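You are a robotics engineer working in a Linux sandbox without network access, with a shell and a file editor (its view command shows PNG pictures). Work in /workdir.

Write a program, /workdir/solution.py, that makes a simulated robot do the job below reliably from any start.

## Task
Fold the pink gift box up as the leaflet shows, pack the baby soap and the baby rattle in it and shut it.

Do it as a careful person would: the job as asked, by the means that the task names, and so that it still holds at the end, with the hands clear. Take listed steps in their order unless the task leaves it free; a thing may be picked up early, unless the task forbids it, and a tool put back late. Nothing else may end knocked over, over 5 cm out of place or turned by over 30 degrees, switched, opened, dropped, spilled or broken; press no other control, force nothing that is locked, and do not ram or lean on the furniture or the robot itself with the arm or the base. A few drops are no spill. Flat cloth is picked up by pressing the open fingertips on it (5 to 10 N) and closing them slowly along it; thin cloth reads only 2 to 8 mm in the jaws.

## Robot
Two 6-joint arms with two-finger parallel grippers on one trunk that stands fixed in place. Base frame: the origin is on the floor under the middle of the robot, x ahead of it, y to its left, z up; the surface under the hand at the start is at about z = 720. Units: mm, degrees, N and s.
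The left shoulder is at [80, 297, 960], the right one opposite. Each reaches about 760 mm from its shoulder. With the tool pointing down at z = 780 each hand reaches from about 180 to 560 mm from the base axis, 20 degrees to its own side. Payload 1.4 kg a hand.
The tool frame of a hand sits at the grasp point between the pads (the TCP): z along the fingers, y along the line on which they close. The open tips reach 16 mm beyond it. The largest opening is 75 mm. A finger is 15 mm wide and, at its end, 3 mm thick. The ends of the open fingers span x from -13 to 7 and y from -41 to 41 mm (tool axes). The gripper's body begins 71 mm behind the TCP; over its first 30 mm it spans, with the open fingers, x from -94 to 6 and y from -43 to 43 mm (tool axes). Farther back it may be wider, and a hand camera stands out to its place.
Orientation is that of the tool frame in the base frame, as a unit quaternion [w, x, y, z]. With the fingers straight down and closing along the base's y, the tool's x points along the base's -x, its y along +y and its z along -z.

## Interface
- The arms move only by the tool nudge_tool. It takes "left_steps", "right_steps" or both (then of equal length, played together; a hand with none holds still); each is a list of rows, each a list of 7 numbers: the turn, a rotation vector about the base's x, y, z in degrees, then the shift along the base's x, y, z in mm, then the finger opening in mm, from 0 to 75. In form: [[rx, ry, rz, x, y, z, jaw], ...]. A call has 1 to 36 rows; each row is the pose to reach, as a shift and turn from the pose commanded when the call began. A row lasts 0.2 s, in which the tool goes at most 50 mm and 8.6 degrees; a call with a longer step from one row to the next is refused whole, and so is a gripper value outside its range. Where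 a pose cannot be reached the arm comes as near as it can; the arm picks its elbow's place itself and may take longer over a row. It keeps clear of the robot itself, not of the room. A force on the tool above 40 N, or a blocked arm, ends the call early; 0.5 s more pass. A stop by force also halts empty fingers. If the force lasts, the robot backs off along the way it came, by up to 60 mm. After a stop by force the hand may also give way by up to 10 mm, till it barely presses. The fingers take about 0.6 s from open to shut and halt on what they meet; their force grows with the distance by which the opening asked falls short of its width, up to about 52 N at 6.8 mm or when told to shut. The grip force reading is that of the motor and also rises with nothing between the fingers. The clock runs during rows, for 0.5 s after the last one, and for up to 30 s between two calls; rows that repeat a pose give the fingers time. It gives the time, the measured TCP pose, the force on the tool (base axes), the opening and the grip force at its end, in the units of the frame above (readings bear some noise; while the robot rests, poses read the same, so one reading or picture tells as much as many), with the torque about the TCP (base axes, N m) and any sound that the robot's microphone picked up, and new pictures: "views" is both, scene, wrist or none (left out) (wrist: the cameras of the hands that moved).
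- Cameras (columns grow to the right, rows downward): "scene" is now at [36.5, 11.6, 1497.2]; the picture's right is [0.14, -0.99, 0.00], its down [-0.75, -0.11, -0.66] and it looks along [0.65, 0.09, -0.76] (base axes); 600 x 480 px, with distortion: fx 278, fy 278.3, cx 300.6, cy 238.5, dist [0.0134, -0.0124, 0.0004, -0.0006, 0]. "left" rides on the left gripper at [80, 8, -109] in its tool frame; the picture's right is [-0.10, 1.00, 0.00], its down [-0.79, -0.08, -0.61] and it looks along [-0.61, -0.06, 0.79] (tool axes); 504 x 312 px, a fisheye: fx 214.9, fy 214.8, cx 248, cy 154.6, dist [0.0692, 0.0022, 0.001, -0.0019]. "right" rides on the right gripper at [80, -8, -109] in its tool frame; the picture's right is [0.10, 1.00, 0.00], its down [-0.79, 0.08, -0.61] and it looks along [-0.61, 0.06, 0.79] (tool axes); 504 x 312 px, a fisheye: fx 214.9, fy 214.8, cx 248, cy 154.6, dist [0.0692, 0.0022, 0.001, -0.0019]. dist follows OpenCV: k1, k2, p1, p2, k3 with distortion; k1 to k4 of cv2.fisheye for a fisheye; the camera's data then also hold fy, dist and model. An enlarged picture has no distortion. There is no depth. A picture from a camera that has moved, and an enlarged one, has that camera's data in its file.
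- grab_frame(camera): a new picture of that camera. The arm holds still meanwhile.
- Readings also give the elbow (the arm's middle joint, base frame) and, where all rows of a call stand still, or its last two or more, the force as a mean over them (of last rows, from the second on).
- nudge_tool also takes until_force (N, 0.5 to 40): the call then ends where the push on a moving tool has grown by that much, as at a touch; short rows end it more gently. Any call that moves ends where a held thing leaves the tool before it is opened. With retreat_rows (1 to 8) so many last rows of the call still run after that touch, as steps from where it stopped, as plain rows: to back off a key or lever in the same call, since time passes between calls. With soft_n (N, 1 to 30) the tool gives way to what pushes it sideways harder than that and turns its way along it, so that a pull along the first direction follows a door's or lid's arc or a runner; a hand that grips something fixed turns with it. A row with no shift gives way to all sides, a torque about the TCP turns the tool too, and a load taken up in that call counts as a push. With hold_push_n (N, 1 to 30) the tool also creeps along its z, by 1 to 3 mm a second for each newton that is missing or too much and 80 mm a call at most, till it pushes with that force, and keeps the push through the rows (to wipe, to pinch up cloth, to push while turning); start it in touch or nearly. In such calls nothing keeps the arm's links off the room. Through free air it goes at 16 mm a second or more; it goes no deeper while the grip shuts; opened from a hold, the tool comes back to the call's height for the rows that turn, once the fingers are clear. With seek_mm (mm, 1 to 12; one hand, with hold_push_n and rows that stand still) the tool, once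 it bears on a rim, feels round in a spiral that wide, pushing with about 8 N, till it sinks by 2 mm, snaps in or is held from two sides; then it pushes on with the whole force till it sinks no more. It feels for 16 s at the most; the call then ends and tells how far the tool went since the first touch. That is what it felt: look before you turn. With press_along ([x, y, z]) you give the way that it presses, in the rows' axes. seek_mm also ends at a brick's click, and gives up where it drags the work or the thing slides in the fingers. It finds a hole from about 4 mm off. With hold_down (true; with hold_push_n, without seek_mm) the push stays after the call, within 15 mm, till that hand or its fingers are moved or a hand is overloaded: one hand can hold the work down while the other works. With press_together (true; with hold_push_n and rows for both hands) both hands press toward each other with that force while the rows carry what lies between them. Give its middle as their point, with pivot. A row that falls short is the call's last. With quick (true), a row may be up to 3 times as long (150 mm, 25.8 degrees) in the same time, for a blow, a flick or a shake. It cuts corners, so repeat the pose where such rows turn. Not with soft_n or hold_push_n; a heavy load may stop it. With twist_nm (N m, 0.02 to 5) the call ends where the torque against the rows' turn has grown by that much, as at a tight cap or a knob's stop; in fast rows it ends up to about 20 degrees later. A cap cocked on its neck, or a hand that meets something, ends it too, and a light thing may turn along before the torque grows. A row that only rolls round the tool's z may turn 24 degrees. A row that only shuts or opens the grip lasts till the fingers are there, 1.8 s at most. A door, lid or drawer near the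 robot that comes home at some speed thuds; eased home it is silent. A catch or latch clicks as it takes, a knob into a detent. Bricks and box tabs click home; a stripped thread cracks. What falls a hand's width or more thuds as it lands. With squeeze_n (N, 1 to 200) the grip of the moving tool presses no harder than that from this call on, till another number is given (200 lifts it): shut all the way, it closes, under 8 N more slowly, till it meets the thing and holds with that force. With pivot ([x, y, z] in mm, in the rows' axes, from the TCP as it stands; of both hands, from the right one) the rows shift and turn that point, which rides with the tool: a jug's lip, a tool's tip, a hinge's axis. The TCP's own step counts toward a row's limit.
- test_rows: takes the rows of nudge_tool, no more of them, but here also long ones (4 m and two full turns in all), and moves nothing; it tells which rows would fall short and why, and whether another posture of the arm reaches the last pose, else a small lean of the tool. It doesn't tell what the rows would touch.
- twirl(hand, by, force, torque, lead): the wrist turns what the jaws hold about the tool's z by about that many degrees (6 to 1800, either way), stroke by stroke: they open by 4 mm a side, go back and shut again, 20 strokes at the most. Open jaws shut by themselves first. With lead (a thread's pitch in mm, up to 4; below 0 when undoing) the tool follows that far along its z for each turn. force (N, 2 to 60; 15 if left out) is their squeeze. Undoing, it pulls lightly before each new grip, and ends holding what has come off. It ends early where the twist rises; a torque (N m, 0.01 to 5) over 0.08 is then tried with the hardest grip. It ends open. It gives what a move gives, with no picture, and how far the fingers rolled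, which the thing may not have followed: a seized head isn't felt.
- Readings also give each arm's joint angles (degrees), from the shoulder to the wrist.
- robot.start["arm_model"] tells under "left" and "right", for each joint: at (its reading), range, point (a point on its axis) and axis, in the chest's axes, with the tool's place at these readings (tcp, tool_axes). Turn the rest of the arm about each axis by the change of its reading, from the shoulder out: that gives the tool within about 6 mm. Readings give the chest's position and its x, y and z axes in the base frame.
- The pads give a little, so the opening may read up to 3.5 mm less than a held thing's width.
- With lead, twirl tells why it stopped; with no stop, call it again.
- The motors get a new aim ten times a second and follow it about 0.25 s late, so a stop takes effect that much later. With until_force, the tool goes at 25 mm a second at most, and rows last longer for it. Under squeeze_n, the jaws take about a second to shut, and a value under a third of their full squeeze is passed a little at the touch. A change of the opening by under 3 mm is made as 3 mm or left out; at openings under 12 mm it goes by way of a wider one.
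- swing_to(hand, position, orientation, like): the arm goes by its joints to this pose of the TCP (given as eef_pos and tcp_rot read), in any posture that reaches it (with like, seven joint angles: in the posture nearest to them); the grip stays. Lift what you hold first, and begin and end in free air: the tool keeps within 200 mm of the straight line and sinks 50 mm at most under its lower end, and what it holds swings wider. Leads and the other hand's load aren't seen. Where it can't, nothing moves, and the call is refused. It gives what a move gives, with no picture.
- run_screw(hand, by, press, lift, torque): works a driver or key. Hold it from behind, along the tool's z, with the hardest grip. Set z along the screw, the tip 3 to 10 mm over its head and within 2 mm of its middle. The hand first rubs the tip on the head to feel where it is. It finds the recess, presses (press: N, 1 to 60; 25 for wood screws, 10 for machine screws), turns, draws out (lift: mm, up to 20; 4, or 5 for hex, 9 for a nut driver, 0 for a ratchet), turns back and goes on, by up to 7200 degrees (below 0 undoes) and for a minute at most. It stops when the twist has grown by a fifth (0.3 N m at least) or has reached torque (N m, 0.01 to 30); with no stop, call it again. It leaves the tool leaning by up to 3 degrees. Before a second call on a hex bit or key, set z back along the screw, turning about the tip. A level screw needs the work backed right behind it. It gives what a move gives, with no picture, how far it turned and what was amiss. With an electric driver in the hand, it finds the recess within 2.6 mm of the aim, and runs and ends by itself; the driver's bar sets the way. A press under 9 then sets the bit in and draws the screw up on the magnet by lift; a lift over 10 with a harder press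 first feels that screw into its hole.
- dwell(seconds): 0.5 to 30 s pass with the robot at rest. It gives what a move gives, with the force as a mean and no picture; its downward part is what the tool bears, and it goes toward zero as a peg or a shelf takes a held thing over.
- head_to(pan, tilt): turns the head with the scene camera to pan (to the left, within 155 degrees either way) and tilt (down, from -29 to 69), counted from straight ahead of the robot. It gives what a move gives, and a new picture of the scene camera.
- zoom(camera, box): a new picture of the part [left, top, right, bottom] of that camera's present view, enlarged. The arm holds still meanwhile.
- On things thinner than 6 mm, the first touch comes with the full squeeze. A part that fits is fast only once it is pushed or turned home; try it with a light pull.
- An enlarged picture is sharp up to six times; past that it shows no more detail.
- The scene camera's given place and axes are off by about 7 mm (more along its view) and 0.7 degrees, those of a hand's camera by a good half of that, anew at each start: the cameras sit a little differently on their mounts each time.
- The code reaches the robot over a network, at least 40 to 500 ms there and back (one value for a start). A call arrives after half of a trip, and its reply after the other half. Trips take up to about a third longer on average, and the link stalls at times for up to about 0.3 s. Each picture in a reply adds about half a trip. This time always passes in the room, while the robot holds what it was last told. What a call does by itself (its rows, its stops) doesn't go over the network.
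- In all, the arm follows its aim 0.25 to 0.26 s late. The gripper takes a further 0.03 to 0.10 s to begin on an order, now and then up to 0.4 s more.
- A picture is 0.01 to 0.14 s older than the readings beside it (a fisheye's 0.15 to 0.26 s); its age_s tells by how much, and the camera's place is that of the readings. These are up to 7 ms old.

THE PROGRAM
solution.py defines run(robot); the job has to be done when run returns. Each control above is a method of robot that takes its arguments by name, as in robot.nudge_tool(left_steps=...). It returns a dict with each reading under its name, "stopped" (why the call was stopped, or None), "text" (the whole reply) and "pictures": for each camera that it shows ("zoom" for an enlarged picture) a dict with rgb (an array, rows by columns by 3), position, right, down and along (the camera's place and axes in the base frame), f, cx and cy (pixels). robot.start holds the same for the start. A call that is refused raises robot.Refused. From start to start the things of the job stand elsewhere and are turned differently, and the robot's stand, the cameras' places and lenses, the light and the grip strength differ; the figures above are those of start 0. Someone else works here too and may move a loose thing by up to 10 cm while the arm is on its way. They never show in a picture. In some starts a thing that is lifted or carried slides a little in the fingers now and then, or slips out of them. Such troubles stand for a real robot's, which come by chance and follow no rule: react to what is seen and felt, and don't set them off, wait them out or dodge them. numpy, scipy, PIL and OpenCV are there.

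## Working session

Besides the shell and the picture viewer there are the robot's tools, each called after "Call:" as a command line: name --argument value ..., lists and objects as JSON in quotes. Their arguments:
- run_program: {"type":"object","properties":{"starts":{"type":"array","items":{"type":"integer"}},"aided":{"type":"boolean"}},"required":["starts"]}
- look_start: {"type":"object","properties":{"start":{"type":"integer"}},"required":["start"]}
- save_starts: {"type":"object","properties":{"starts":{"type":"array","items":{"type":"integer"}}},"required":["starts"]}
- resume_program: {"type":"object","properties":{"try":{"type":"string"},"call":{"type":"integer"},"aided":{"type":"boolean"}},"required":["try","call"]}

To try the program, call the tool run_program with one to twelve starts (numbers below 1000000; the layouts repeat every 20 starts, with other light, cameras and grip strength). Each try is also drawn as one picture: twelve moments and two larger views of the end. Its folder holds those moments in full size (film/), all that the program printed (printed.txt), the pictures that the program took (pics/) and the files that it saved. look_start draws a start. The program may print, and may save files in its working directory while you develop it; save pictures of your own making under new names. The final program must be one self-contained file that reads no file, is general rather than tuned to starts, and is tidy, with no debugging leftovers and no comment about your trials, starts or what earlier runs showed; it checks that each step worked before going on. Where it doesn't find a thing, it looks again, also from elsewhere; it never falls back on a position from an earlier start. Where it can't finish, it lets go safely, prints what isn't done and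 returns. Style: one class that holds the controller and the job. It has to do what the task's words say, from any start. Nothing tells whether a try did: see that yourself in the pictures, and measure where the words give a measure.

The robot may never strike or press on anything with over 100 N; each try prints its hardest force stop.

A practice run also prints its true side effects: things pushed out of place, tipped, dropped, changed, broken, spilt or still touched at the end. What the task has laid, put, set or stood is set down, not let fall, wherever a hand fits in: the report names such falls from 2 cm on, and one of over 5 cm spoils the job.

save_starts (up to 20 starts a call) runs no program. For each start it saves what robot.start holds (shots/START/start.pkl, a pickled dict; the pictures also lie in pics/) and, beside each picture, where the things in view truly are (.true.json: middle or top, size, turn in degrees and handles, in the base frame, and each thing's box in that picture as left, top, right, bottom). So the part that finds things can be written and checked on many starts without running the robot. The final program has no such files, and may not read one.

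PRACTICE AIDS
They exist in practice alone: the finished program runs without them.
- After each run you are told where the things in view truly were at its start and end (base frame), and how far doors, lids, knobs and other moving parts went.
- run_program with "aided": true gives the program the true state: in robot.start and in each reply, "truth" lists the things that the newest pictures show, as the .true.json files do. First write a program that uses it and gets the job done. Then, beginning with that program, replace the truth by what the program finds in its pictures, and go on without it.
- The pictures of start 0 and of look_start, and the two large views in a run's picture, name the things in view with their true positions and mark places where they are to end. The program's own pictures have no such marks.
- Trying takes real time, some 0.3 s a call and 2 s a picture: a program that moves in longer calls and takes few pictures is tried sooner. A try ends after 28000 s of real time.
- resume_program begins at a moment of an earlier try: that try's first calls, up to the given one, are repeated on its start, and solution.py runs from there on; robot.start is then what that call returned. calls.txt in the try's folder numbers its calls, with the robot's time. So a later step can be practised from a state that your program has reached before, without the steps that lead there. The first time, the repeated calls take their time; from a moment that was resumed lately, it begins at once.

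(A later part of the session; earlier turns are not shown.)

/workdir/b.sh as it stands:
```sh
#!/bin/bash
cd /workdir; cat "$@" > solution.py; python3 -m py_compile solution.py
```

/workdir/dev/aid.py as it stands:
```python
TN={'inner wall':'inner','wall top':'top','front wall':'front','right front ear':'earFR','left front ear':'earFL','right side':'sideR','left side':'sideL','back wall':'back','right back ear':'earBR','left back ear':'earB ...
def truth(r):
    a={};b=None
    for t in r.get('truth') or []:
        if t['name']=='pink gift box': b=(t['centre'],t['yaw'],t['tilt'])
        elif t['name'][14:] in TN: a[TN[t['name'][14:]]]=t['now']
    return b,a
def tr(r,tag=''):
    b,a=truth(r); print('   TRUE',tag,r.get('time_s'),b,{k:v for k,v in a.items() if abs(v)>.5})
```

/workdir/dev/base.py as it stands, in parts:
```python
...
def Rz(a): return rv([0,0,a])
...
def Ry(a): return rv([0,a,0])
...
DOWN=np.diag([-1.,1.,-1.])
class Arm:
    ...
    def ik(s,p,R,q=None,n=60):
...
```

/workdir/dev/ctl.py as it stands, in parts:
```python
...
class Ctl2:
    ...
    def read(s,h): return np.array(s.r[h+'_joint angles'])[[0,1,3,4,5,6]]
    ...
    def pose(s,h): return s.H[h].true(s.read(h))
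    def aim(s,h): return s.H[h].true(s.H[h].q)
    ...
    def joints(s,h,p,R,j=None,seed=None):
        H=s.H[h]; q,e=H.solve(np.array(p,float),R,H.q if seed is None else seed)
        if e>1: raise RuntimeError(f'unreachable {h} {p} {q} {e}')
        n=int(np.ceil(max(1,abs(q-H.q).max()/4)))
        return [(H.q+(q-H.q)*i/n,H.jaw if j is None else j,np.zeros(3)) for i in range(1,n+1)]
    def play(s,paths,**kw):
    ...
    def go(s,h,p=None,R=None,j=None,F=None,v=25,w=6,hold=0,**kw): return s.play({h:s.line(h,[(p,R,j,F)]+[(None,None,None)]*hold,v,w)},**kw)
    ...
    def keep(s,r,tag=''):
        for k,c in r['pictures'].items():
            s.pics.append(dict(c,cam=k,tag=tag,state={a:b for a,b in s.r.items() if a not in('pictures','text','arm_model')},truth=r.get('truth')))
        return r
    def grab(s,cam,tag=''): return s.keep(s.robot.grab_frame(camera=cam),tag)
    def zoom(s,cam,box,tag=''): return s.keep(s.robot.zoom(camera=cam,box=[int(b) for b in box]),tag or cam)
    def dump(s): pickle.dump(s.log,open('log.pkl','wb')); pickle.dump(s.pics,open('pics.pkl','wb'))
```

View /workdir/start0/pics/000_scene.png

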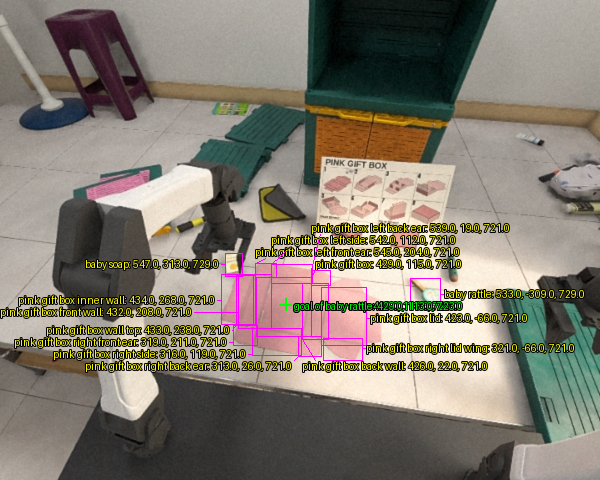

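```bash
cd /workdir; ls -la pics runs/002_start0 runs/002_start0/pics runs/003_start0/pics | head -100; cat dev/mont.py; cat dev/e5.py; cat shots/0/pics/000_scene.true.json | head -c 5000
```

```text
pics:
total 12164
drwxr-xr-x 2 agent agent    4096 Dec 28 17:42 .
drwxr-xr-x 8 agent agent    4096 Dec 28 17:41 ..
-rw-r--r-- 1 agent agent 1789411 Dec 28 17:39 a.png
-rw-r--r-- 1 agent agent 1658436 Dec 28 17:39 b.png
-rw-r--r-- 1 agent agent  767872 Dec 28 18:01 m.png
-rw-r--r-- 1 agent agent 1724580 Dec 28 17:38 m0.png
-rw-r--r-- 1 agent agent 1585601 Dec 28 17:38 m12.png
-rw-r--r-- 1 agent agent 1700578 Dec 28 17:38 m16.png
-rw-r--r-- 1 agent agent 1637562 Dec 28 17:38 m4.png
-rw-r--r-- 1 agent agent 1568386 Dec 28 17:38 m8.png

runs/002_start0:
total 988
drwxr-xr-x  4 agent agent   4096 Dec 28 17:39 .
drwxr-xr-x 13 agent agent   4096 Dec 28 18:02 ..
-rw-r--r--  1 agent agent    104 Jan  1  1970 calls.txt
drwxr-xr-x  2 agent agent   4096 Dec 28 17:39 film
-rw-r--r--  1 agent agent 980315 Jan  1  1970 film.png
drwxr-xr-x  2 agent agent   4096 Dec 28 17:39 pics
-rw-r--r--  1 agent agent   3278 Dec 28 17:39 printed.txt
-rw-r--r--  1 agent agent    438 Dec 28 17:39 solution.py

runs/002_start0/pics:
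total 4544
drwxr-xr-x 2 agent agent   4096 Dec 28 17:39 .
drwxr-xr-x 4 agent agent   4096 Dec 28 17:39 ..
-rw-r--r-- 1 agent agent    272 Jan  1  1970 000_left.json
-rw-r--r-- 1 agent agent 234480 Jan  1  1970 000_left.png
-rw-r--r-- 1 agent agent    273 Jan  1  1970 000_right.json
-rw-r--r-- 1 agent agent 234121 Jan  1  1970 000_right.png
-rw-r--r-- 1 agent agent    271 Jan  1  1970 000_scene.json
-rw-r--r-- 1 agent agent 466013 Jan  1  1970 000_scene.png
-rw-r--r-- 1 agent agent    193 Jan  1  1970 001_zoom.json
-rw-r--r-- 1 agent agent 488896 Jan  1  1970 001_zoom.png
-rw-r--r-- 1 agent agent    194 Jan  1  1970 002_zoom.json
-rw-r--r-- 1 agent agent 472200 Jan  1  1970 002_zoom.png
-rw-r--r-- 1 agent agent    194 Jan  1  1970 003_zoom.json
-rw-r--r-- 1 agent agent 456781 Jan  1  1970 003_zoom.png
-rw-r--r-- 1 agent agent    194 Jan  1  1970 004_zoom.json
-rw-r--r-- 1 agent agent 473404 Jan  1  1970 004_zoom.png
-rw-r--r-- 1 agent agent    194 Jan  1  1970 005_zoom.json
-rw-r--r-- 1 agent agent 464520 Jan  1  1970 005_zoom.png
-rw-r--r-- 1 agent agent    190 Jan  1  1970 006_zoom.json
-rw-r--r-- 1 agent agent 433793 Jan  1  1970 006_zoom.png
-rw-r--r-- 1 agent agent    195 Jan  1  1970 007_zoom.json
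-rw-r--r-- 1 agent agent 427046 Jan  1  1970 007_zoom.png
-rw-r--r-- 1 agent agent    193 Jan  1  1970 008_zoom.json
-rw-r--r-- 1 agent agent 425886 Jan  1  1970 008_zoom.png

runs/003_start0/pics:
total 8172
drwxr-xr-x 2 agent agent   4096 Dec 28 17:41 .
drwxr-xr-x 4 agent agent   4096 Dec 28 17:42 ..
-rw-r--r-- 1 agent agent    272 Jan  1  1970 000_left.json
-rw-r--r-- 1 agent agent 234480 Jan  1  1970 000_left.png
-rw-r--r-- 1 agent agent    273 Jan  1  1970 000_right.json
-rw-r--r-- 1 agent agent 234121 Jan  1  1970 000_right.png
-rw-r--r-- 1 agent agent    271 Jan  1  1970 000_scene.json
-rw-r--r-- 1 agent agent 466013 Jan  1  1970 000_scene.png
-rw-r--r-- 1 agent agent    271 Jan  1  1970 002_scene.json
-rw-r--r-- 1 agent agent 469006 Jan  1  1970 002_scene.png
-rw-r--r-- 1 agent agent    192 Jan  1  1970 003_zoom.json
-rw-r--r-- 1 agent agent 420220 Jan  1  1970 003_zoom.png
-rw-r--r-- 1 agent agent    191 Jan  1  1970 004_zoom.json
-rw-r--r-- 1 agent agent 415393 Jan  1  1970 004_zoom.png
-rw-r--r-- 1 agent agent    192 Jan  1  1970 005_zoom.json
-rw-r--r-- 1 agent agent 414494 Jan  1  1970 005_zoom.png
-rw-r--r-- 1 agent agent    191 Jan  1  1970 006_zoom.json
-rw-r--r-- 1 agent agent 417179 Jan  1  1970 006_zoom.png
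-rw-r--r-- 1 agent agent    191 Jan  1  1970 007_zoom.json
-rw-r--r-- 1 agent agent 412486 Jan  1  1970 007_zoom.png
-rw-r--r-- 1 agent agent    190 Jan  1  1970 008_zoom.json
-rw-r--r-- 1 agent agent 416958 Jan  1  1970 008_zoom.png
-rw-r--r-- 1 agent agent    271 Jan  1  1970 010_left.json
-rw-r--r-- 1 agent agent 232592 Jan  1  1970 010_left.png
-rw-r--r-- 1 agent agent    271 Jan  1  1970 013_left.json
-rw-r--r-- 1 agent agent 236539 Jan  1  1970 013_left.png
-rw-r--r-- 1 agent agent    267 Jan  1  1970 015_left.json
-rw-r--r-- 1 agent agent 232715 Jan  1  1970 015_left.png
-rw-r--r-- 1 agent agent    274 Jan  1  1970 017_left.json
-rw-r--r-- 1 agent agent 221904 Jan  1  1970 017_left.png
-rw-r--r-- 1 agent agent    199 Jan  1  1970 018_zoom.json
-rw-r--r-- 1 agent agent 328443 Jan  1  1970 018_zoom.png
-rw-r--r-- 1 agent agent    198 Jan  1  1970 019_zoom.json
-rw-r--r-- 1 agent agent 337216 Jan  1  1970 019_zoom.png
-rw-r--r-- 1 agent agent    190 Jan  1  1970 023_zoom.json
-rw-r--r-- 1 agent agent 453773 Jan  1  1970 023_zoom.png
-rw-r--r-- 1 agent agent    191 Jan  1  1970 025_zoom.json
-rw-r--r-- 1 agent agent 455132 Jan  1  1970 025_zoom.png
-rw-r--r-- 1 agent agent    190 Jan  1  1970 028_zoom.json
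-rw-r--r-- 1 agent agent 459020 Jan  1  1970 028_zoom.png
-rw-r--r-- 1 agent agent    192 Jan  1  1970 030_zoom.json
-rw-r--r-- 1 agent agent 450665 Jan  1  1970 030_zoom.png
-rw-r--r-- 1 agent agent    191 Jan  1  1970 033_zoom.json
-rw-r--r-- 1 agent agent 457121 Jan  1  1970 033_zoom.png
-rw-r--r-- 1 agent agent    191 Jan  1  1970 035_zoom.json
-rw-r--r-- 1 agent agent 458296 Jan  1  1970 035_zoom.png
import sys,glob,cv2,numpy as np
# usage: mont.py run idx... ; writes pics/m.png
def mont(ims,cols=3,w=500,out='/workdir/pics/m.png',labels=None):
    ims=[cv2.resize(i,(w,int(i.shape[0]*w/i.shape[1])),interpolation=cv2.INTER_AREA if i.shape[1]>w else cv2.INTER_CUBIC) for i in ims]
    rows=[]
    for k in range(0,len(ims),cols):
        h=max(i.shape[0] for i in ims[k:k+cols]); W=np.zeros((h,w*cols,3),np.uint8)
        for j,i in enumerate(ims[k:k+cols]):
            W[:i.shape[0],j*w:(j+1)*w]=i
            if labels: cv2.putText(W,str(labels[k+j]),(j*w+3,14),0,.5,(0,0,255),1)
        rows.append(W)
    cv2.imwrite(out,np.vstack(rows))
if __name__=='__main__':
    run=sorted(glob.glob('/workdir/runs/*'))[-1] if sys.argv[1]=='l' else glob.glob('/workdir/runs/%03d*'%int(sys.argv[1]))[0]
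    cols,w=int(sys.argv[2]),int(sys.argv[3]); fs=sorted(glob.glob(run+'/pics/*.png')); fs=[f for f in fs if '/000_' not in f]
    sel=[]
    for a in sys.argv[4:]:
        if ':' in a: sel+=fs[slice(*[int(x) if x else None for x in a.split(':')])]
        else: sel.append(fs[int(a)])
    sel=sel or fs
    mont([cv2.imread(f) for f in sel],cols,w,labels=[str(fs.index(f))+' '+f.split('/')[-1][:-4] for f in sel]); print(run,len(fs))
def run(robot):
    s=Ctl2(robot); H=s.H['left']
    s.play({'left':s.joints('left',[380,200,900],DOWN,0),'right':s.joints('right',[300,-450,950],DOWN,0)})
    def test(p,R):
        p0,R0=H.arm.fk(H.qc)
        t=robot.test_rows(left_steps=[[*map(float,tov(R@R0.T)),*map(float,np.array(p)-p0),0]])
        return t
    t=test([275,150,735],Rx(-15)@Ry(-25)@DOWN); print(t)
    t=test([375,150,735],Rx(-15)@Ry(-25)@DOWN); print(t)
    out=[]
    for name,R in (('down',DOWN),('out25',Ry(-25)@DOWN),('in20',Ry(20)@DOWN),('r-90',Rz(-90)@DOWN),('r-90,t40',Rx(-40)@Rz(-90)@DOWN),('r-135',Rz(-135)@DOWN),('r45',Rz(45)@DOWN),('t40',Rx(-40)@DOWN)):
        for y in (0,150):
            for x in (180,220,260,300,340):
                t=test([x,y,735],R); q,e=H.arm.ik(np.array([x,y,735.]),R,H.q)
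                out.append((name,x,y,q,e,t['text']))
    pickle.dump(out,open('t.pkl','wb'))
{"time_s": 0.0, "things": [{"name": "pink gift box", "centre": [429.0, 115.0, 721.0], "size": [173.0, 133.0, 3.0], "yaw": 178.0, "tilt": 0, "foot_top_z": [720.0, 723.0], "box": [256, 277, 311, 336]}, {"name": "baby soap", "centre": [547.0, 313.0, 729.0], "size": [50.0, 76.0, 19.0], "yaw": 113.0, "tilt": 0, "foot_top_z": [720.0, 739.0], "box": [225, 253, 242, 276]}, {"name": "pink gift box inside", "top": [429.0, 113.0, 723.0], "size": [146.0, 96.0], "yaw": 178.0}, {"name": "baby rattle", "centre": [533.0, -309.0, 729.0], "size": [52.0, 106.0, 18.0], "yaw": 130.0, "tilt": 0, "foot_top_z": [720.0, 738.0], "box": [410, 278, 440, 305]}, {"name": "pink gift box inner wall", "centre": [434.0, 268.0, 721.0], "handles": [[434.0, 286.0, 721.0]], "moves": "turns", "axis": [1.0, -0.03, 0.0], "pivot": [433.0, 241.0, 721.0], "now": -0.0, "shut_open": [90.0, 0.0], "box": [221, 274, 253, 324]}, {"name": "pink gift box wall top", "centre": [433.0, 238.0, 721.0], "moves": "turns", "axis": [1.0, -0.03, 0.0], "pivot": [433.0, 235.0, 721.0], "now": -0.0, "shut_open": [90.0, 0.0], "box": [236, 275, 255, 324]}, {"name": "pink gift box front wall", "centre": [432.0, 208.0, 721.0], "moves": "turns", "axis": [1.0, -0.03, 0.0], "pivot": [431.0, 182.0, 721.0], "now": -0.0, "shut_open": [90.0, 0.0], "box": [238, 274, 271, 328]}, {"name": "pink gift box right front ear", "centre": [319.0, 211.0, 721.0], "handles": [[324.0, 234.0, 721.0]], "moves": "turns", "axis": [1.0, -0.03, 0.0], "pivot": [317.0, 182.0, 721.0], "now": -0.0, "shut_open": [90.0, 0.0], "box": [233, 325, 257, 345]}, {"name": "pink gift box left front ear", "centre": [545.0, 204.0, 721.0], "handles": [[535.0, 227.0, 721.0]], "moves": "turns",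 "axis": [1.0, -0.03, 0.0], "pivot": [545.0, 175.0, 721.0], "now": -0.0, "shut_open": [90.0, 0.0], "box": [255, 263, 276, 277]}, {"name": "pink gift box right side", "centre": [316.0, 119.0, 721.0], "moves": "turns", "axis": [0.03, 1.0, 0.0], "pivot": [342.0, 118.0, 721.0], "now": -0.0, "shut_open": [90.0, 0.0], "box": [252, 328, 301, 355]}, {"name": "pink gift box left side", "centre": [542.0, 112.0, 721.0], "moves": "turns", "axis": [-0.03, -1.0, 0.0], "pivot": [515.0, 112.0, 721.0], "now": -0.0, "shut_open": [90.0, 0.0], "box": [271, 264, 312, 283]}, {"name": "pink gift box back wall", "centre": [426.0, 22.0, 721.0], "moves": "turns", "axis": [-1.0, 0.03, 0.0], "pivot": [427.0, 49.0, 721.0], "now": -0.0, "shut_open": [90.0, 0.0], "box": [302, 283, 328, 339]}, {"name": "pink gift box right back ear", "centre": [313.0, 26.0, 721.0], "handles": [[316.0, 4.0, 721.0]], "moves": "turns", "axis": [-1.0, 0.03, 0.0], "pivot": [313.0, 56.0, 721.0], "now": 0.0, "shut_open": [90.0, 0.0], "box": [298, 336, 321, 356]}, {"name": "pink gift box left back ear", "centre": [539.0, 19.0, 721.0], "handles": [[528.0, -3.0, 721.0]], "moves": "turns", "axis": [-1.0, 0.03, 0.0], "pivot": [540.0, 48.0, 721.0], "now": 0.0, "shut_open": [90.0, 0.0], "box": [311, 270, 330, 285]}, {"name": "pink gift box lid", "centre": [423.0, -66.0, 721.0], "moves": "turns", "axis": [-1.0, 0.03, 0.0], "pivot": [425.0, -4.0, 721.0], "now": -0.0, "shut_open": [90.0, 0.0], "box": [321, 287, 366, 345]}, {"name": "pink gift box right lid wing", "centre": [321.0, -66.0, 721.0], "handles": [[304.0, -78.0, 721.0]], "moves": "turns", "axis": [0.03, 1.0, 0.0], "pivot": [341.0, -63.0, 721.0], "now": 0.0, "shut_open": [90.0, 0.0], "box": [323, 338, 362, 360]}]}
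```

```bash
cd /workdir; python3 dev/mont.py 2 3 600 0:6
```

```text
/workdir/runs/002_start0 8
```

View /workdir/pics/m.png

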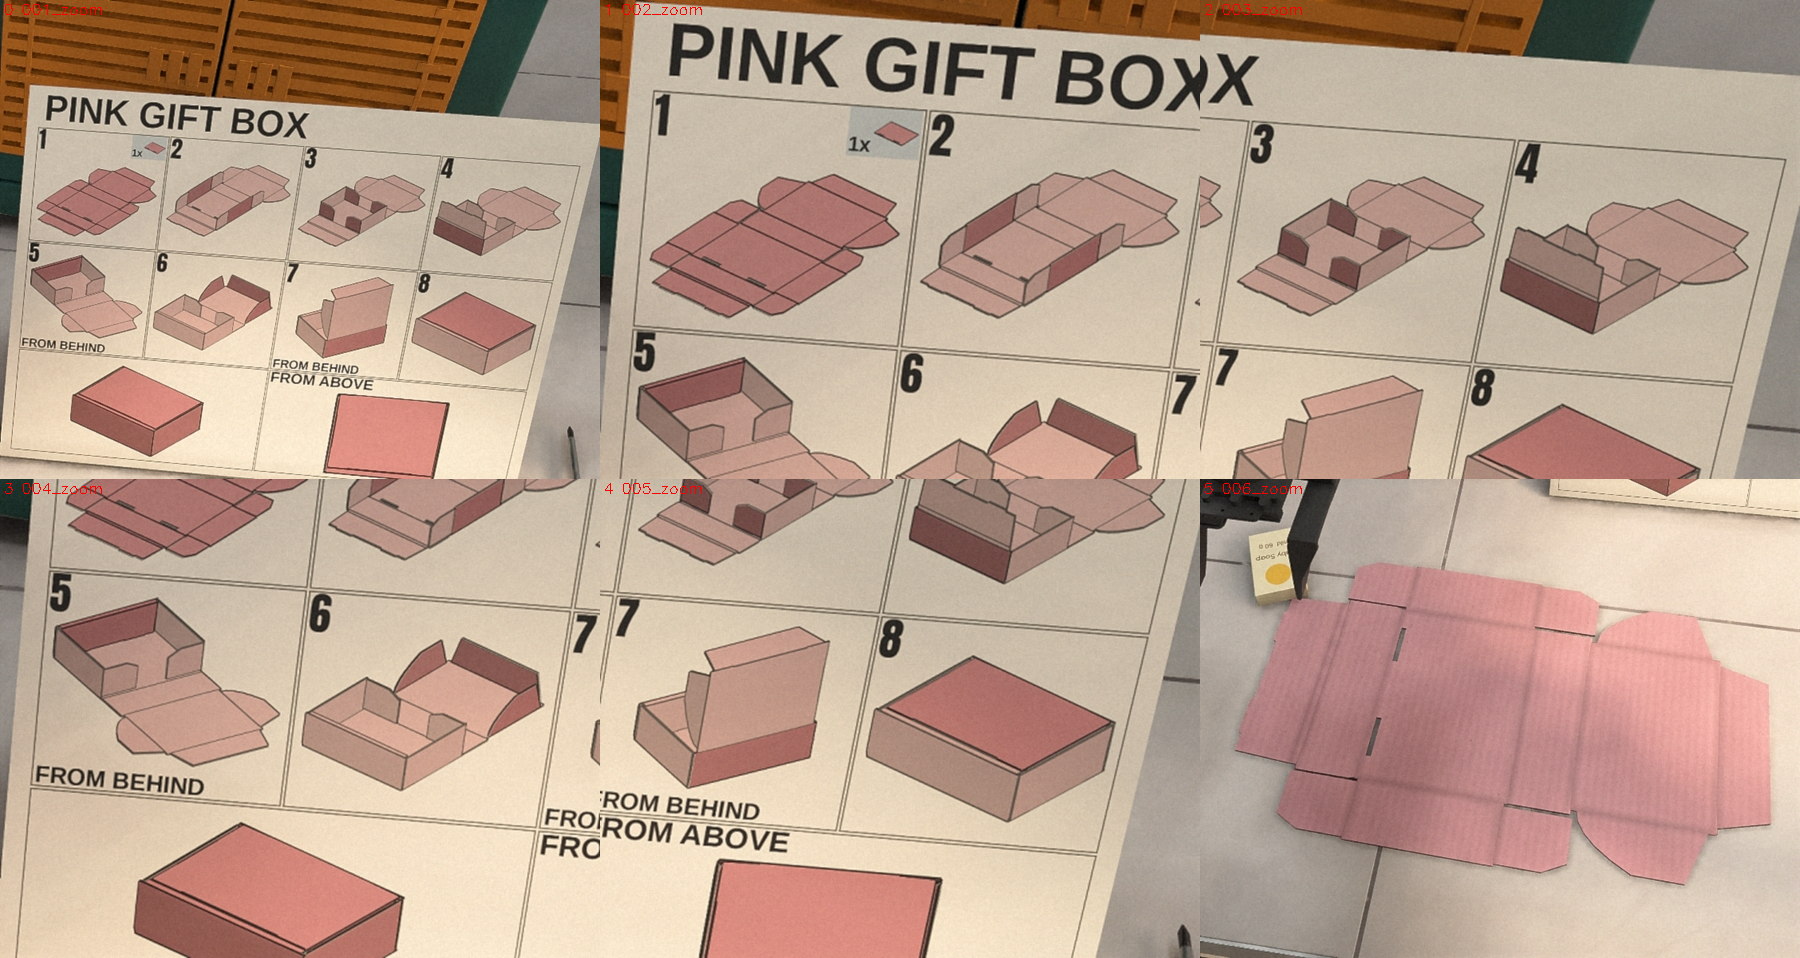

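```bash
cd /workdir; cut -c1-220 runs/011_start0/printed.txt | head -40; cat > dev/t9.py <<'E'
import pickle,numpy as np,cv2
exec(open('dev/base.py').read())
np.set_printoptions(precision=2,suppress=True,linewidth=200)
L=pickle.load(open('runs/011_start0/log.pkl','rb'))
print(len(L), L[0][1].keys())
print(L[3][1]['text'])
for i,(c,r) in enumerate(L[:53]):
    o=[]
    for h in('left','right'):
        q=np.array(r[h+'_joint angles'])[[0,1,3,4,5,6]]
        o.append(q-c[h][1])
    print(i,r['time_s'],*o)
E
python3 dev/t9.py
```

```text
 r t 64.2 p [425.4  53.5 736.6] dp [-1.8 -2.4 -1.8] dq [-0.   0.1  0.2  0.3  0.1 -0.1] F [0.2, 2.3, 19.0] 
mount [  67.7    5.  -106.1] [  79.1    7.1 -109.4]
 tip [   2.6 -181.4    7.8] F [0.8, -0.6, 0.8] [429.0, 115.0] {}
   seen tip [  17.2 -183.3   13.1] 220
3 tip [   5.6 -180.4    5.7] F [-6.6, 1.2, 2.9] [429.0, 115.0] {}
1 tip [   5.2 -180.4    5.5] F [-6.0, 1.7, 5.6] [429.0, 115.0] {}
   seen tip [   7.3 -183.2    6.3] 179
2 tip [   5.4 -180.1    5.5] F [-3.7, 3.2, 6.2] [429.0, 115.0] {}
4 tip [   5.5 -179.     5.6] F [-4.9, 4.2, 5.0] [429.0, 115.0] {}
6 tip [   5.5 -178.     5.6] F [-3.7, 7.0, 5.5] [429.0, 115.0] {}
(0, 2) tip [   4.5 -177.3    6.5] F [0.1, 7.1, 2.5] [429.0, 115.0] {}
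(0, 3) tip [   4.9 -177.3    6.6] F [0.5, 7.3, -1.6] [429.0, 115.0] {}
(0, 4) tip [   4.5 -177.3    7.2] F [-1.6, 6.5, -1.0] [429.0, 115.0] {}
(0, 6) tip [   5.  -177.3    7.3] F [-2.4, 7.1, -2.7] [429.0, 115.0] {}
(0, 9) tip [   4.3 -176.6    7.6] F [-0.4, 6.8, -2.7] [429.0, 115.0] {'front': 0.2}
(0, 12) tip [   4.4 -176.6   10.5] F [-0.8, 6.5, -3.2] [429.0, 114.0] {'front': 1.5}
(0, 16) tip [   4.7 -176.6   14.1] F [-1.2, 6.3, -2.9] [429.0, 114.0] {'inner': 0.8, 'top': 1.1, 'front': 2.5}
   TRUE  88.6 ([429.0, 114.0, 721.0], 178.0, 0) {'inner': 1.4, 'top': 1.6, 'front': 0.9, 'earBR': 1.0, 'earBL': 1.0}
Traceback (most recent call last):
  File "solution.py", line 332, in run
    s.go('left',tip(W(x,y,25),RL),RL,v=15);s.go('left',tip(W(x,y,10),RL),v=4); show('')
    ~~~~^^^^^^^^^^^^^^^^^^^^^^^^^^^^^^^^^^
  File "solution.py", line 158, in go
    def go(s,h,p=None,R=None,j=None,F=None,v=25,w=6,hold=0,**kw): return s.play({h:s.line(h,[(p,R,j,F)]+[(None,None,None)]*hold,v,w)},**kw)
                                                                                   ~~~~~~^^^^^^^^^^^^^^^^^^^^^^^^^^^^^^^^^^^^^^^^^^^
  File "solution.py", line 121, in line
    if e>1: raise RuntimeError(f'unreachable {h} {p} {q} {e}')
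            ^^^^^^^^^^^^^^^^^^^^^^^^^^^^^^^^^^^^^^^^^^^^^^^^^^
RuntimeError: unreachable left [556.6 199.5 763.5] [ 7.2 79.8 25.8 73.  78.1  5.3] 7.6195018661134535Traceback (most recent call last):
  File "/workdir/dev/t9.py", line 4, in <module>
    L=pickle.load(open('runs/011_start0/log.pkl','rb'))
                  ~~~~^^^^^^^^^^^^^^^^^^^^^^^^^^^^^^^^
FileNotFoundError: [Errno 2] No such file or directory: 'runs/011_start0/log.pkl'
```

```bash
cd /workdir; cat > dev/t9.py <<'E'
import pickle,numpy as np,cv2
exec(open('dev/base.py').read())
S=pickle.load(open('shots/0/start.pkl','rb'))
for h in('left','right'):
    A=Arm(S['arm_model'][h]); print(h,'at',A.at,'\nrng',A.rng.tolist(),'\npt',A.pt.tolist(),'\nax',A.ax.round(2).tolist(),A.tcp)
A=Arm(S['arm_model']['left'])
# reach map: max x for tilt, y
for z in (740,800,860):
  for tilt in (-45,-30,-15,0,15,30,45):
    o=[]
    for y in (-200,-100,0,100,200,300):
        ok=[]
        q=A.at
        for x in range(150,800,10):
            qq,e=A.ik(np.array([x,y,z],float),Ry(-tilt)@Rz(-90)@DOWN,q)
            if e<1: ok.append(x); q=qq
        o.append((ok[0],ok[-1]) if ok else None)
    print(z,tilt,o)
E
python3 dev/t9.py
```

```text
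left at [ 7.1 26.1 83.2 70.5 90.7  6.7] 
rng [[-148.0, 173.0], [-88.0, 118.0], [2.0, 175.0], [-88.0, 88.0], [2.0, 178.0], [-118.0, 118.0]] 
pt [[60.0, 300.0, 919.1], [79.8, 297.5, 960.0], [195.1, 283.1, 1197.1], [444.2, 251.9, 1172.5], [483.5, 247.0, 1098.6], [444.5, 252.3, 1063.2]] 
ax [[0.0, 0.0, -1.0], [0.12, 0.99, 0.0], [0.12, 0.99, 0.0], [0.12, 0.99, 0.0], [0.99, -0.12, 0.0], [-0.0, -0.01, 1.0]] [400.9 254.2 932.1]
right at [-27.2   6.2  91.5  82.4  90.7 -26.9] 
rng [[-148.0, 173.0], [-88.0, 118.0], [2.0, 175.0], [-88.0, 88.0], [2.0, 178.0], [-118.0, 118.0]] 
pt [[60.0, -300.0, 919.1], [77.8, -309.1, 960.0], [103.0, -322.1, 1222.5], [326.0, -436.9, 1249.1], [361.0, -455.0, 1175.0], [325.6, -437.3, 1139.8]] 
ax [[0.0, 0.0, 1.0], [0.46, 0.89, 0.0], [0.46, 0.89, 0.0], [0.46, 0.89, 0.0], [-0.89, 0.46, 0.0], [-0.01, -0.01, -1.0]] [ 280.6 -438.3 1009.2]
740 -45 [None, (150, 160), (150, 260), (150, 310), (150, 350), (150, 360)]
740 -30 [None, (150, 230), (150, 330), (150, 400), (150, 430), (150, 450)]
740 -15 [None, (150, 300), (150, 400), (150, 470), (150, 510), (150, 530)]
740 0 [None, (150, 360), (150, 470), (150, 530), (150, 570), (160, 590)]
740 15 [None, (150, 420), (150, 530), (150, 600), (150, 640), (220, 650)]
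740 30 [None, (150, 480), (150, 590), (150, 660), (150, 690), (280, 710)]
740 45 [None, (150, 540), (150, 640), (150, 700), (150, 740), (320, 760)]
800 -45 [None, (150, 150), (150, 230), (150, 290), (150, 320), (150, 330)]
800 -30 [None, (150, 220), (150, 310), (150, 370), (150, 410), (150, 420)]
800 -15 [None, (150, 280), (150, 390), (150, 460), (150, 500), (150, 510)]
800 0 [None, (150, 350), (150, 460), (150, 530), (150, 570), (150, 580)]
800 15 [None, (150, 410), (150, 520), (150, 590), (150, 630), (170, 650)]
800 30 [None, (150, 480), (150, 590), (150, 650), (150, 690), (260, 710)]
800 45 [None, (150, 540), (150, 640), (150, 710), (150, 740), (330, 760)]
860 -45 [None, None, (150, 190), (150, 240), (150, 270), (150, 280)]
860 -30 [None, (150, 180), (150, 270), (150, 330), (150, 370), (150, 380)]
860 -15 [None, (150, 240), (150, 360), (150, 430), (150, 470), (150, 480)]
860 0 [None, (150, 320), (150, 440), (150, 510), (150, 550), (150, 570)]
860 15 [None, (150, 390), (150, 510), (150, 580), (150, 620), (150, 640)]
860 30 [None, (150, 460), (150, 580), (150, 640), (150, 680), (150, 700)]
860 45 [None, (150, 530), (150, 640), (150, 700), (150, 740), (150, 760)]
```

```bash
cd /workdir
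cat > dev/e6.py <<'E'
def run(robot):
    s=Ctl2(robot)
    try: job(s,robot)
    finally: s.dump()
def job(s,robot):
    s.H['left'].off=np.array([-0.07,-1.38,1.19,-1.22,0.04,0.15]); s.H['right'].off=np.array([1.23,-1.0,1.2,-2.15,2.56,0])
    Rb,tb=Rz(178.1),np.array([429,115,720.])
    W=lambda x,y,z:Rb@[x,y,z]+tb
    s.keep(robot.head_to(pan=10,tilt=60)); H=s.H['left']
    RL=lambda phi:Rz(-1.9)@Ry(phi)@Rz(-90)@DOWN
    def tcp(P,R,j,f=1): return P-R@[0,f*(j/2+.6),16]
    def show(tag):
        p,R=s.pose('left'); b,a=truth(s.r); j=s.r['left_opening']
        print(tag,'in',(p+R@[0,j/2+.6,16]-tb)@Rb,'out',(p+R@[0,-j/2-.6,16]-tb)@Rb,'j',j,s.r['left_finger_force'],'F',s.r['left_ft_force'],b[0][:2],b[1:],{k:v for k,v in a.items() if abs(v)>.5})
    R=RL(-2.2); xi=69
    s.play({'left':s.joints('left',tcp(W(xi,0,60),R,75),R,75),'right':s.joints('right',[330,-300,950],DOWN,75)})
    s.go('left',tcp(W(xi,0,14),R,75),v=10); s.go('left',tcp(W(xi,0,3),R,75),v=3); show('land')
    H.at=np.array([0,0,16.])
    s.go('left',F=[0,0,-10]); show('press'); s.grab('left')
    for j in (72,69,66):
        s.go('left',tcp(W(xi+max(0,69-j),0,3),R,j),j=j,hold=2); show(j)
    xi+=3; j=66
    for a in (10,20,30):
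        H.at=np.array([0,a,16.]); s.go('left',F=[0,0,-12]); show(('at',a))
    H.at=np.array([0,33,16.])
    for phi,j in ((2,66),(6,66),(10,66),(15,66),(20,63),(25,63),(30,63),(35,60),(40,60)):
        s.go('left',tcp(W(xi,0,3),RL(phi),j),RL(phi),j=j,w=1.5,v=3); show(('phi',phi))
    s.grab('left'); s.zoom('scene',[200,200,400,360])
    for phi,j in ((37,54),(33,48),(28,42),(22,36),(15,30),(8,24),(0,18),(0,12),(0,6)):
        H.at=np.array([0,j/2,16.])
        s.go('left',tcp(W(xi+(66-j)/8,0,3),RL(phi),j),RL(phi),j=j,w=1.5,v=3); show(('phi',phi))
    s.grab('left')
    s.go('left',j=60,hold=4); show('open')
    s.go('left',s.aim('left')[0]+[0,0,100],F=[0,0,0],v=10); show('up')
    s.r=robot.dwell(seconds=5); show('wait'); s.zoom('scene',[200,200,400,360])
E
./b.sh dev/base.py dev/ctl.py dev/aid.py dev/e6.py
```

```text
(no output)
```

Call:
run_program --starts '[0]' --aided true

```text
start 0: the program ran to its end; ended at 55 s after 37 calls; force stops 0; side effects: none; picture: runs/012_start0/film.png
truly, at the start (base frame, mm): pink gift box middle [429.0, 115.0, 721.0], turned 178.0 degrees; baby soap middle [547.0, 313.0, 729.0], turned 113.0 degrees; pink gift box inside top [429.0, 113.0, 723.0], turned 178.0 degrees; baby rattle middle [533.0, -309.0, 729.0], turned 130.0 degrees; pink gift box inner wall middle [434.0, 268.0, 721.0], turned to -0.0 degrees (shut 90.0, open 0.0); pink gift box wall top middle [433.0, 238.0, 721.0], turned to -0.0 degrees (shut 90.0, open 0.0); pink gift box front wall middle [432.0, 208.0, 721.0], turned to -0.0 degrees (shut 90.0, open 0.0); pink gift box right front ear middle [319.0, 211.0, 721.0], turned to -0.0 degrees (shut 90.0, open 0.0); pink gift box left front ear middle [545.0, 204.0, 721.0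], turned to -0.0 degrees (shut 90.0, open 0.0); pink gift box right side middle [316.0, 119.0, 721.0], turned to -0.0 degrees (shut 90.0, open 0.0); pink gift box left side middle [542.0, 112.0, 721.0], turned to -0.0 degrees (shut 90.0, open 0.0); pink gift box back wall middle [426.0, 22.0, 721.0], turned to -0.0 degrees (shut 90.0, open 0.0); pink gift box right back ear middle [313.0, 26.0, 721.0], turned to 0.0 degrees (shut 90.0, open 0.0); pink gift box left back ear middle [539.0, 19.0, 721.0], turned to 0.0 degrees (shut 90.0, open 0.0); pink gift box lid middle [423.0, -66.0, 721.0], turned to -0.0 degrees (shut 90.0, open 0.0); pink gift box right lid wing middle [321.0, -66.0, 721.0], turned to 0.0 degrees (shut 90.0, open 0.0)
truly, at the end (base frame, mm): pink gift box middle [428.0, 115.0, 722.0], turned 178.0 degrees; baby soap middle [547.0, 313.0, 729.0], turned 113.0 degrees; pink gift box inside top [428.0, 114.0, 723.0], turned 178.0 degrees; baby rattle middle [533.0, -309.0, 729.0], turned 130.0 degrees; pink gift box right side middle [315.0, 118.0, 722.0], turned to 0.1 degrees (shut 90.0, open 0.0); pink gift box right front ear middle [318.0, 211.0, 722.0], turned to 0.0 degrees (shut 90.0, open 0.0); pink gift box right back ear middle [313.0, 26.0, 722.0], turned to 0.0 degrees (shut 90.0, open 0.0); pink gift box front wall middle [431.0, 209.0, 722.0], turned to 0.0 degrees (shut 90.0, open 0.0); pink gift box back wall middle [426.0, 22.0, 722.0], turned to 0.0 degrees (shut 90.0, open 0.0); pink gift box wall top middle [432.0, 238.0, 722.0], turned to -0.0 degrees (shut 90.0, open 0.0); pink gift box inner wall middle [432.0, 268.0, 722.0], turned to -0.0 degrees (shut 90.0, open 0.0); pink gift box right lid wing middle [322.0, -66.0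, 722.0], turned to 0.0 degrees (shut 90.0, open 0.0); pink gift box left side middle [541.0, 112.0, 722.0], turned to 0.0 degrees (shut 90.0, open 0.0); pink gift box lid middle [423.0, -66.0, 722.0], turned to -0.0 degrees (shut 90.0, open 0.0); pink gift box left front ear middle [544.0, 205.0, 722.0], turned to 0.0 degrees (shut 90.0, open 0.0); pink gift box left back ear middle [539.0, 20.0, 722.0], turned to 0.0 degrees (shut 90.0, open 0.0)
truly, parts that move: pink gift box inner wall turns from 90 (shut) to 0 (open) degrees: -0 at the start, -0 to -0 on the way, -0 at the end; pink gift box wall top turns from 90 (shut) to 0 (open) degrees: -0 at the start, -0 to -0 on the way, -0 at the end; pink gift box front wall turns from 90 (shut) to 0 (open) degrees: -0 at the start, -0 to -0 on the way, 0 at the end; pink gift box right front ear turns from 90 (shut) to 0 (open) degrees: -0 at the start, -0 to -0 on the way, 0 at the end; pink gift box left front ear turns from 90 (shut) to 0 (open) degrees: -0 at the start, -0 to -0 on the way, 0 at the end; pink gift box right side turns from 90 (shut) to 0 (open) degrees: -0 at the start, -0 to 5.2 on the way, 0.1 at the end; pink gift box left side turns from 90 (shut) to 0 (open) degrees: -0 at the start, -0 to -0 on the way, 0 at the end; pink gift box back wall turns from 90 (shut) to 0 (open) degrees: -0 at the start, -0 to -0 on the way, 0 at the end
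15.0] (178.0, 0) {'sideR': 5.2}
('phi', 6) in [74.1 -2.4  3. ] out [139.9  -2.3  10.7] j 65.1 0.0 F [-3.5, 0.8, 14.7] [428.0, 115.0] (178.0, 0) {'sideR': 0.7}
('phi', 10) in [73.4 -1.9  3.1] out [138.6  -1.6  15.2] j 65.1 0.0 F [-2.8, 0.6, 14.7] [428.0, 115.0] (178.0, 0) {'sideR': 0.7}
('phi', 15) in [72.9 -1.8  2.8] out [136.9  -1.5  20.4] j 65.1 0.0 F [-3.8, 1.2, 15.0] [428.0, 115.0] (178.0, 0) {'sideR': 0.6}
('phi', 20) in [73.  -1.8  2.7] out [132.   -1.4  24.4] j 61.6 0.2 F [-2.9, 0.8, 13.0] [428.0, 115.0] (178.0, 0) {'sideR': 0.6}
('phi', 25) in [72.5 -1.5  2.4] out [129.2  -1.1  29.3] j 61.6 0.2 F [-3.2, 2.0, 13.2] [428.0, 115.0] (178.0, 0) {'sideR': 0.6}
('phi', 30) in [71.7 -1.4  2.2] out [125.7  -1.   33.5] j 61.2 0.1 F [-4.5, 1.6, 14.8] [428.0, 115.0] (178.0, 0) {'sideR': 0.6}
('phi', 35) in [71.5 -0.9  1.7] out [122.7  -0.5  37.4] j 61.2 0.0 F [-3.9, 2.5, 13.1] [428.0, 115.0] (178.0, 0) {'sideR': 0.6}
('phi', 40) in [70.4 -1.   1.5] out [118.2  -0.8  41.6] j 61.2 0.1 F [-4.2, 1.1, 14.0] [428.0, 115.0] (178.0, 0) {'sideR': 0.6}
('phi', 37) in [72.6  0.5  2.1] out [116.3  -0.   34.8] j 53.4 0.0 F [4.4, -1.8, 10.1] [427.0, 115.0] (178.0, 0) {'sideR': 0.6}
('phi', 33) in [72.7  0.6  2.7] out [113.3   0.1  28.4] j 46.8 0.0 F [4.6, -3.0, 10.8] [427.0, 115.0] (178.0, 0) {'sideR': 0.6}
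('phi', 28) in [73.5  1.   3.1] out [111.1   0.5  22.9] j 41.3 0.1 F [4.3, -2.8, 11.7] [427.0, 115.0] (178.0, 0) {'sideR': 0.6}
('phi', 22) in [75.   0.9  3.2] out [109.5   0.5  16.9] j 35.9 0.2 F [2.6, -2.1, 10.5] [427.0, 115.0] (178.0, 0) {'sideR': 0.6}
('phi', 15) in [76.5  1.3  3.5] out [106.3   1.1  11.5] j 29.6 0.1 F [3.3, -2.2, 10.7] [426.0, 115.0] (178.0, 0) {'sideR': 0.6}
('phi', 8) in [78.5  0.5  3.7] out [102.9   0.3   7.1] j 23.4 0.1 F [2.8, -1.3, 11.3] [426.0, 115.0] (178.0, 0) {'sideR': 0.6}
('phi', 0) in [80.2  0.4  3.5] out [99.7  0.3  3.6] j 18.3 0.1 F [1.8, -1.8, 10.8] [426.0, 115.0] (178.0, 0) {'sideR': 0.6}
('phi', 0) in [80.6 -1.4  3. ] out [93.9 -1.4  3.1] j 12.1 0.1 F [-3.5, 1.2, 15.1] [425.0, 115.0] (179.0, 0) {}
('phi', 0) in [81.1 -1.2  3. ] out [88.5 -1.2  3.1] j 6.2 0.1 F [-2.6, 0.6, 14.4] [425.0, 115.0] (179.0, 0) {}
open in [76.8 -2.2  3.2] out [137.   -2.3   9.1] j 59.3 0.1 F [-4.9, -3.2, 18.5] [426.0, 115.0] (179.0, 0) {}
up in [ 50.   -0.1 104.3] out [111.3   0.1 104. ] j 60.1 0.1 F [0.5, 1.6, -1.8] [428.0, 115.0] (178.0, 0) {}
wait in [ 51.4  -1.9 105.5] out [112.7  -1.8 105.5] j 60.1 0.0 F [0.0, -0.7, -1.9] [428.0, 115.0] (178.0, 0) {}
```

```bash
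cd /workdir; head -12 runs/012_start0/printed.txt | cut -c1-200; python3 dev/mont.py l 2 700
```

```text
land in [71.4 -1.7  4.4] out [147.5  -2.4   1.5] j 74.9 0.1 F [-0.6, 0.8, 5.6] [429.0, 115.0] (178.0, 0) {}
press in [72.5 -1.9  3.3] out [148.6  -2.8   0.4] j 74.9 0.0 F [-0.5, -1.1, 15.4] [429.0, 115.0] (178.0, 0) {}
72 in [72.2 -3.5  3.1] out [145.2  -4.    1.1] j 71.8 0.0 F [-5.8, 0.5, 12.6] [428.0, 115.0] (178.0, 0) {}
69 in [73.2 -3.3  2.9] out [142.6  -3.7   0.8] j 68.2 0.1 F [-4.8, 0.8, 13.6] [428.0, 115.0] (178.0, 0) {}
66 in [74.3 -2.4  3.7] out [141.3  -2.8   0.8] j 65.9 3.1 F [1.4, -2.7, 10.9] [428.0, 115.0] (178.0, 0) {}
('at', 10) in [75.1 -2.   3.3] out [142.2  -2.3   0.5] j 65.9 2.3 F [2.9, -2.1, 12.6] [428.0, 115.0] (178.0, 0) {}
('at', 20) in [74.8 -2.4  3.3] out [141.8  -2.7   0.5] j 65.9 2.1 F [1.7, -0.9, 12.8] [428.0, 115.0] (178.0, 0) {}
('at', 30) in [75.1 -2.   3.3] out [142.2  -2.3   0.5] j 65.9 2.1 F [0.4, -0.5, 12.7] [428.0, 115.0] (178.0, 0) {}
('phi', 2) in [74.5 -2.6  2.7] out [141.2  -2.5   5.5] j 65.5 2.0 F [-3.6, 1.2, 14.5] [428.0, 115.0] (178.0, 0) {'sideR': 5.2}
('phi', 6) in [74.1 -2.4  3. ] out [139.9  -2.3  10.7] j 65.1 0.0 F [-3.5, 0.8, 14.7] [428.0, 115.0] (178.0, 0) {'sideR': 0.7}
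('phi', 10) in [73.4 -1.9  3.1] out [138.6  -1.6  15.2] j 65.1 0.0 F [-2.8, 0.6, 14.7] [428.0, 115.0] (178.0, 0) {'sideR': 0.7}
('phi', 15) in [72.9 -1.8  2.8] out [136.9  -1.5  20.4] j 65.1 0.0 F [-3.8, 1.2, 15.0] [428.0, 115.0] (178.0, 0) {'sideR': 0.6}
/workdir/runs/012_start0 6
```

View /workdir/pics/m.png

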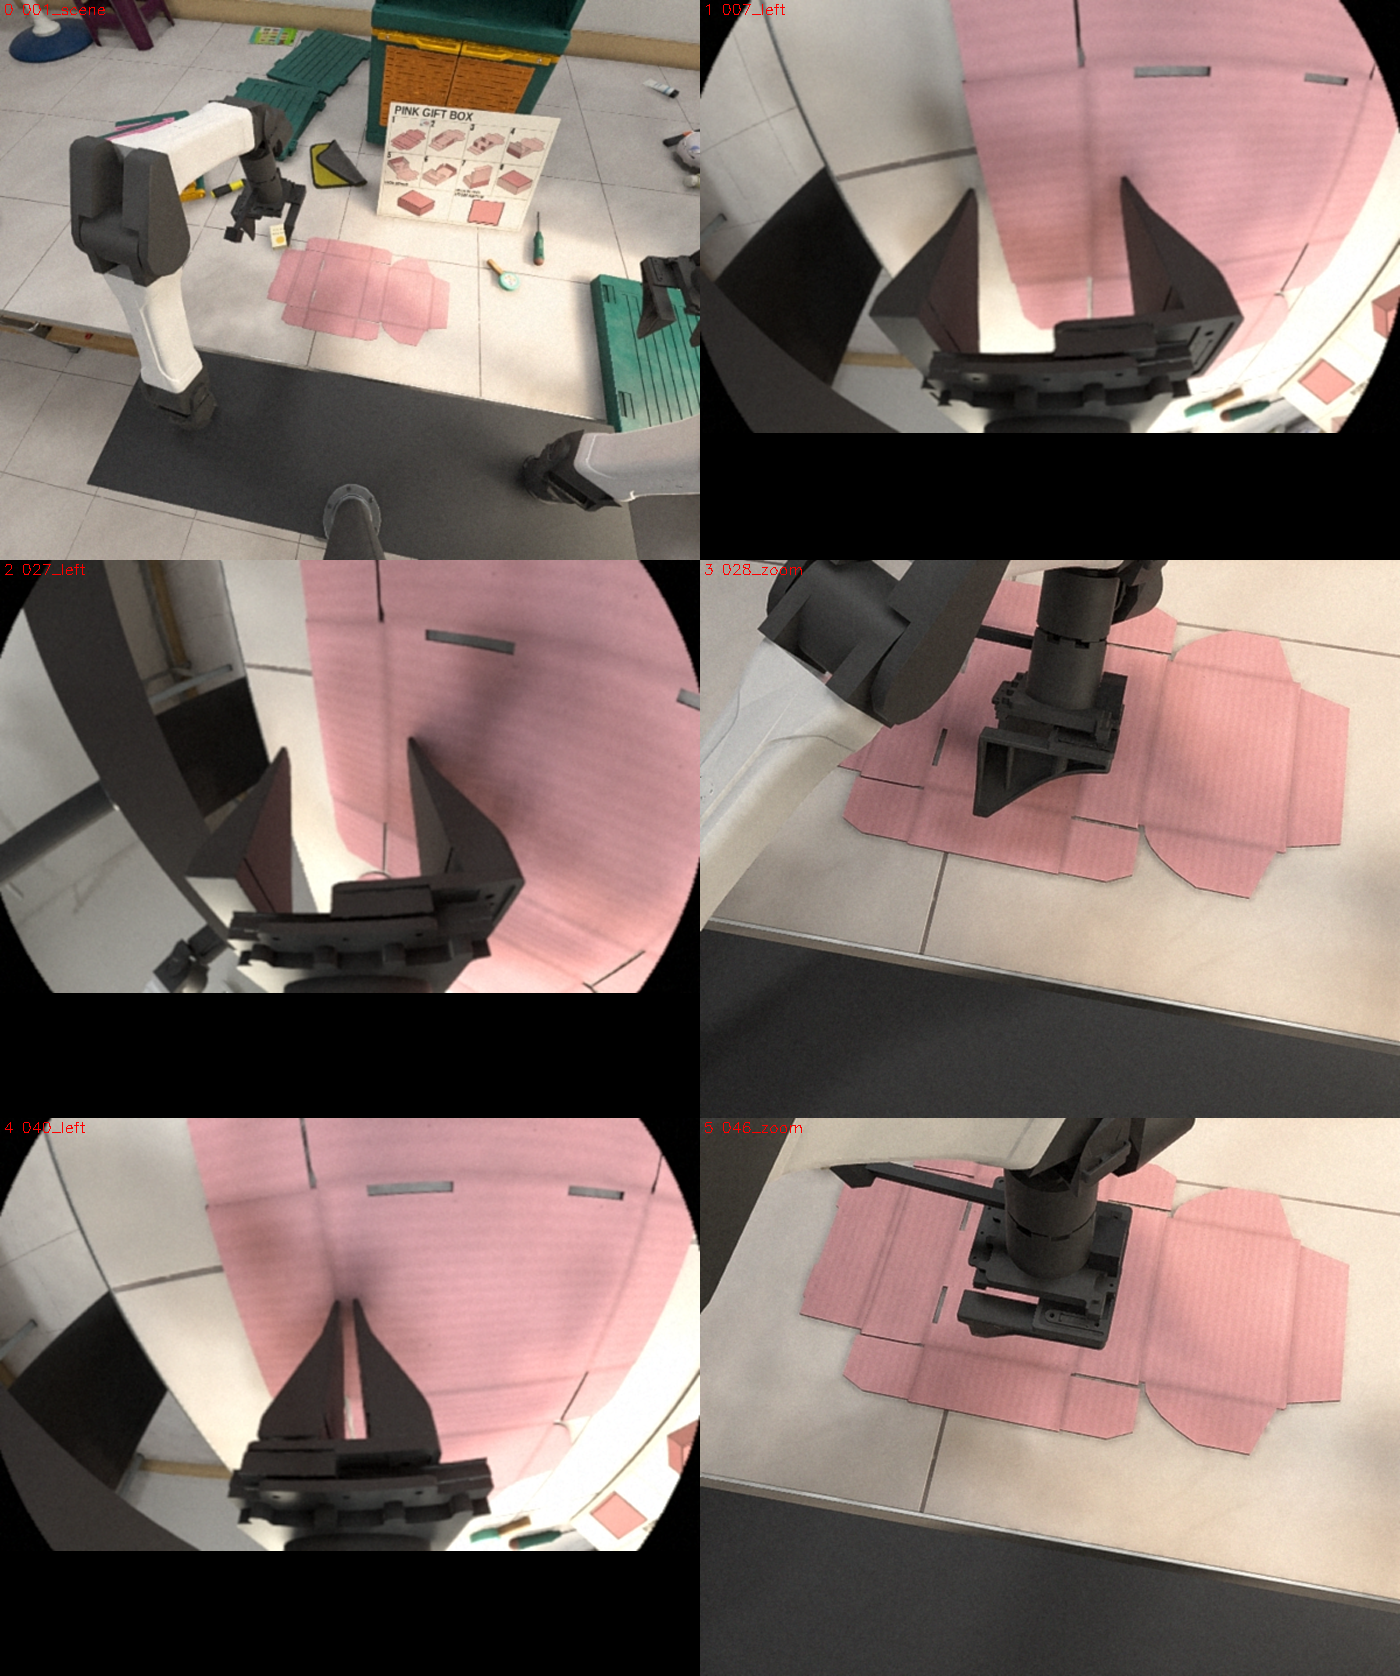

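```bash
cd /workdir; python3 - <<'E'
s=open('dev/e6.py').read()
i=s.index("    for j in (72,69,66):")
s=s[:i]+'''    for j in (72,68):
        s.go('left',tcp(W(xi,0,3),R,j),j=j,hold=2); show(j)
    H.at=np.array([0,15,16.]); s.go('left',F=[0,0,-14],j=50,hold=5,squeeze_n=5); show('sq')
    def inner():
        p,R=s.pose('left'); return ((p+R@[0,s.r['left_opening']/2+.6,16]-tb)@Rb)[0]
    for phi in (2,6,10,15,20,25,30,35,40,40,35,30,25,20,15,10,5,0):
        j=s.r['left_opening']; H.at=np.array([0,j/2,16.]); xi=inner()
        s.go('left',tcp(W(xi,0,3),RL(phi),j),RL(phi),j=0,w=1.5,v=3); show(('phi',phi))
        if phi==40: s.grab('left')
    s.grab('left')
    s.go('left',j=60,hold=4); show('open')
    s.go('left',s.aim('left')[0]+[0,0,100],F=[0,0,0],v=10); show('up')
    s.r=robot.dwell(seconds=5); show('wait'); s.zoom('scene',[200,200,400,360])
'''
open('dev/e6.py','w').write(s)
E
./b.sh dev/base.py dev/ctl.py dev/aid.py dev/e6.py
```

```text
(no output)
```

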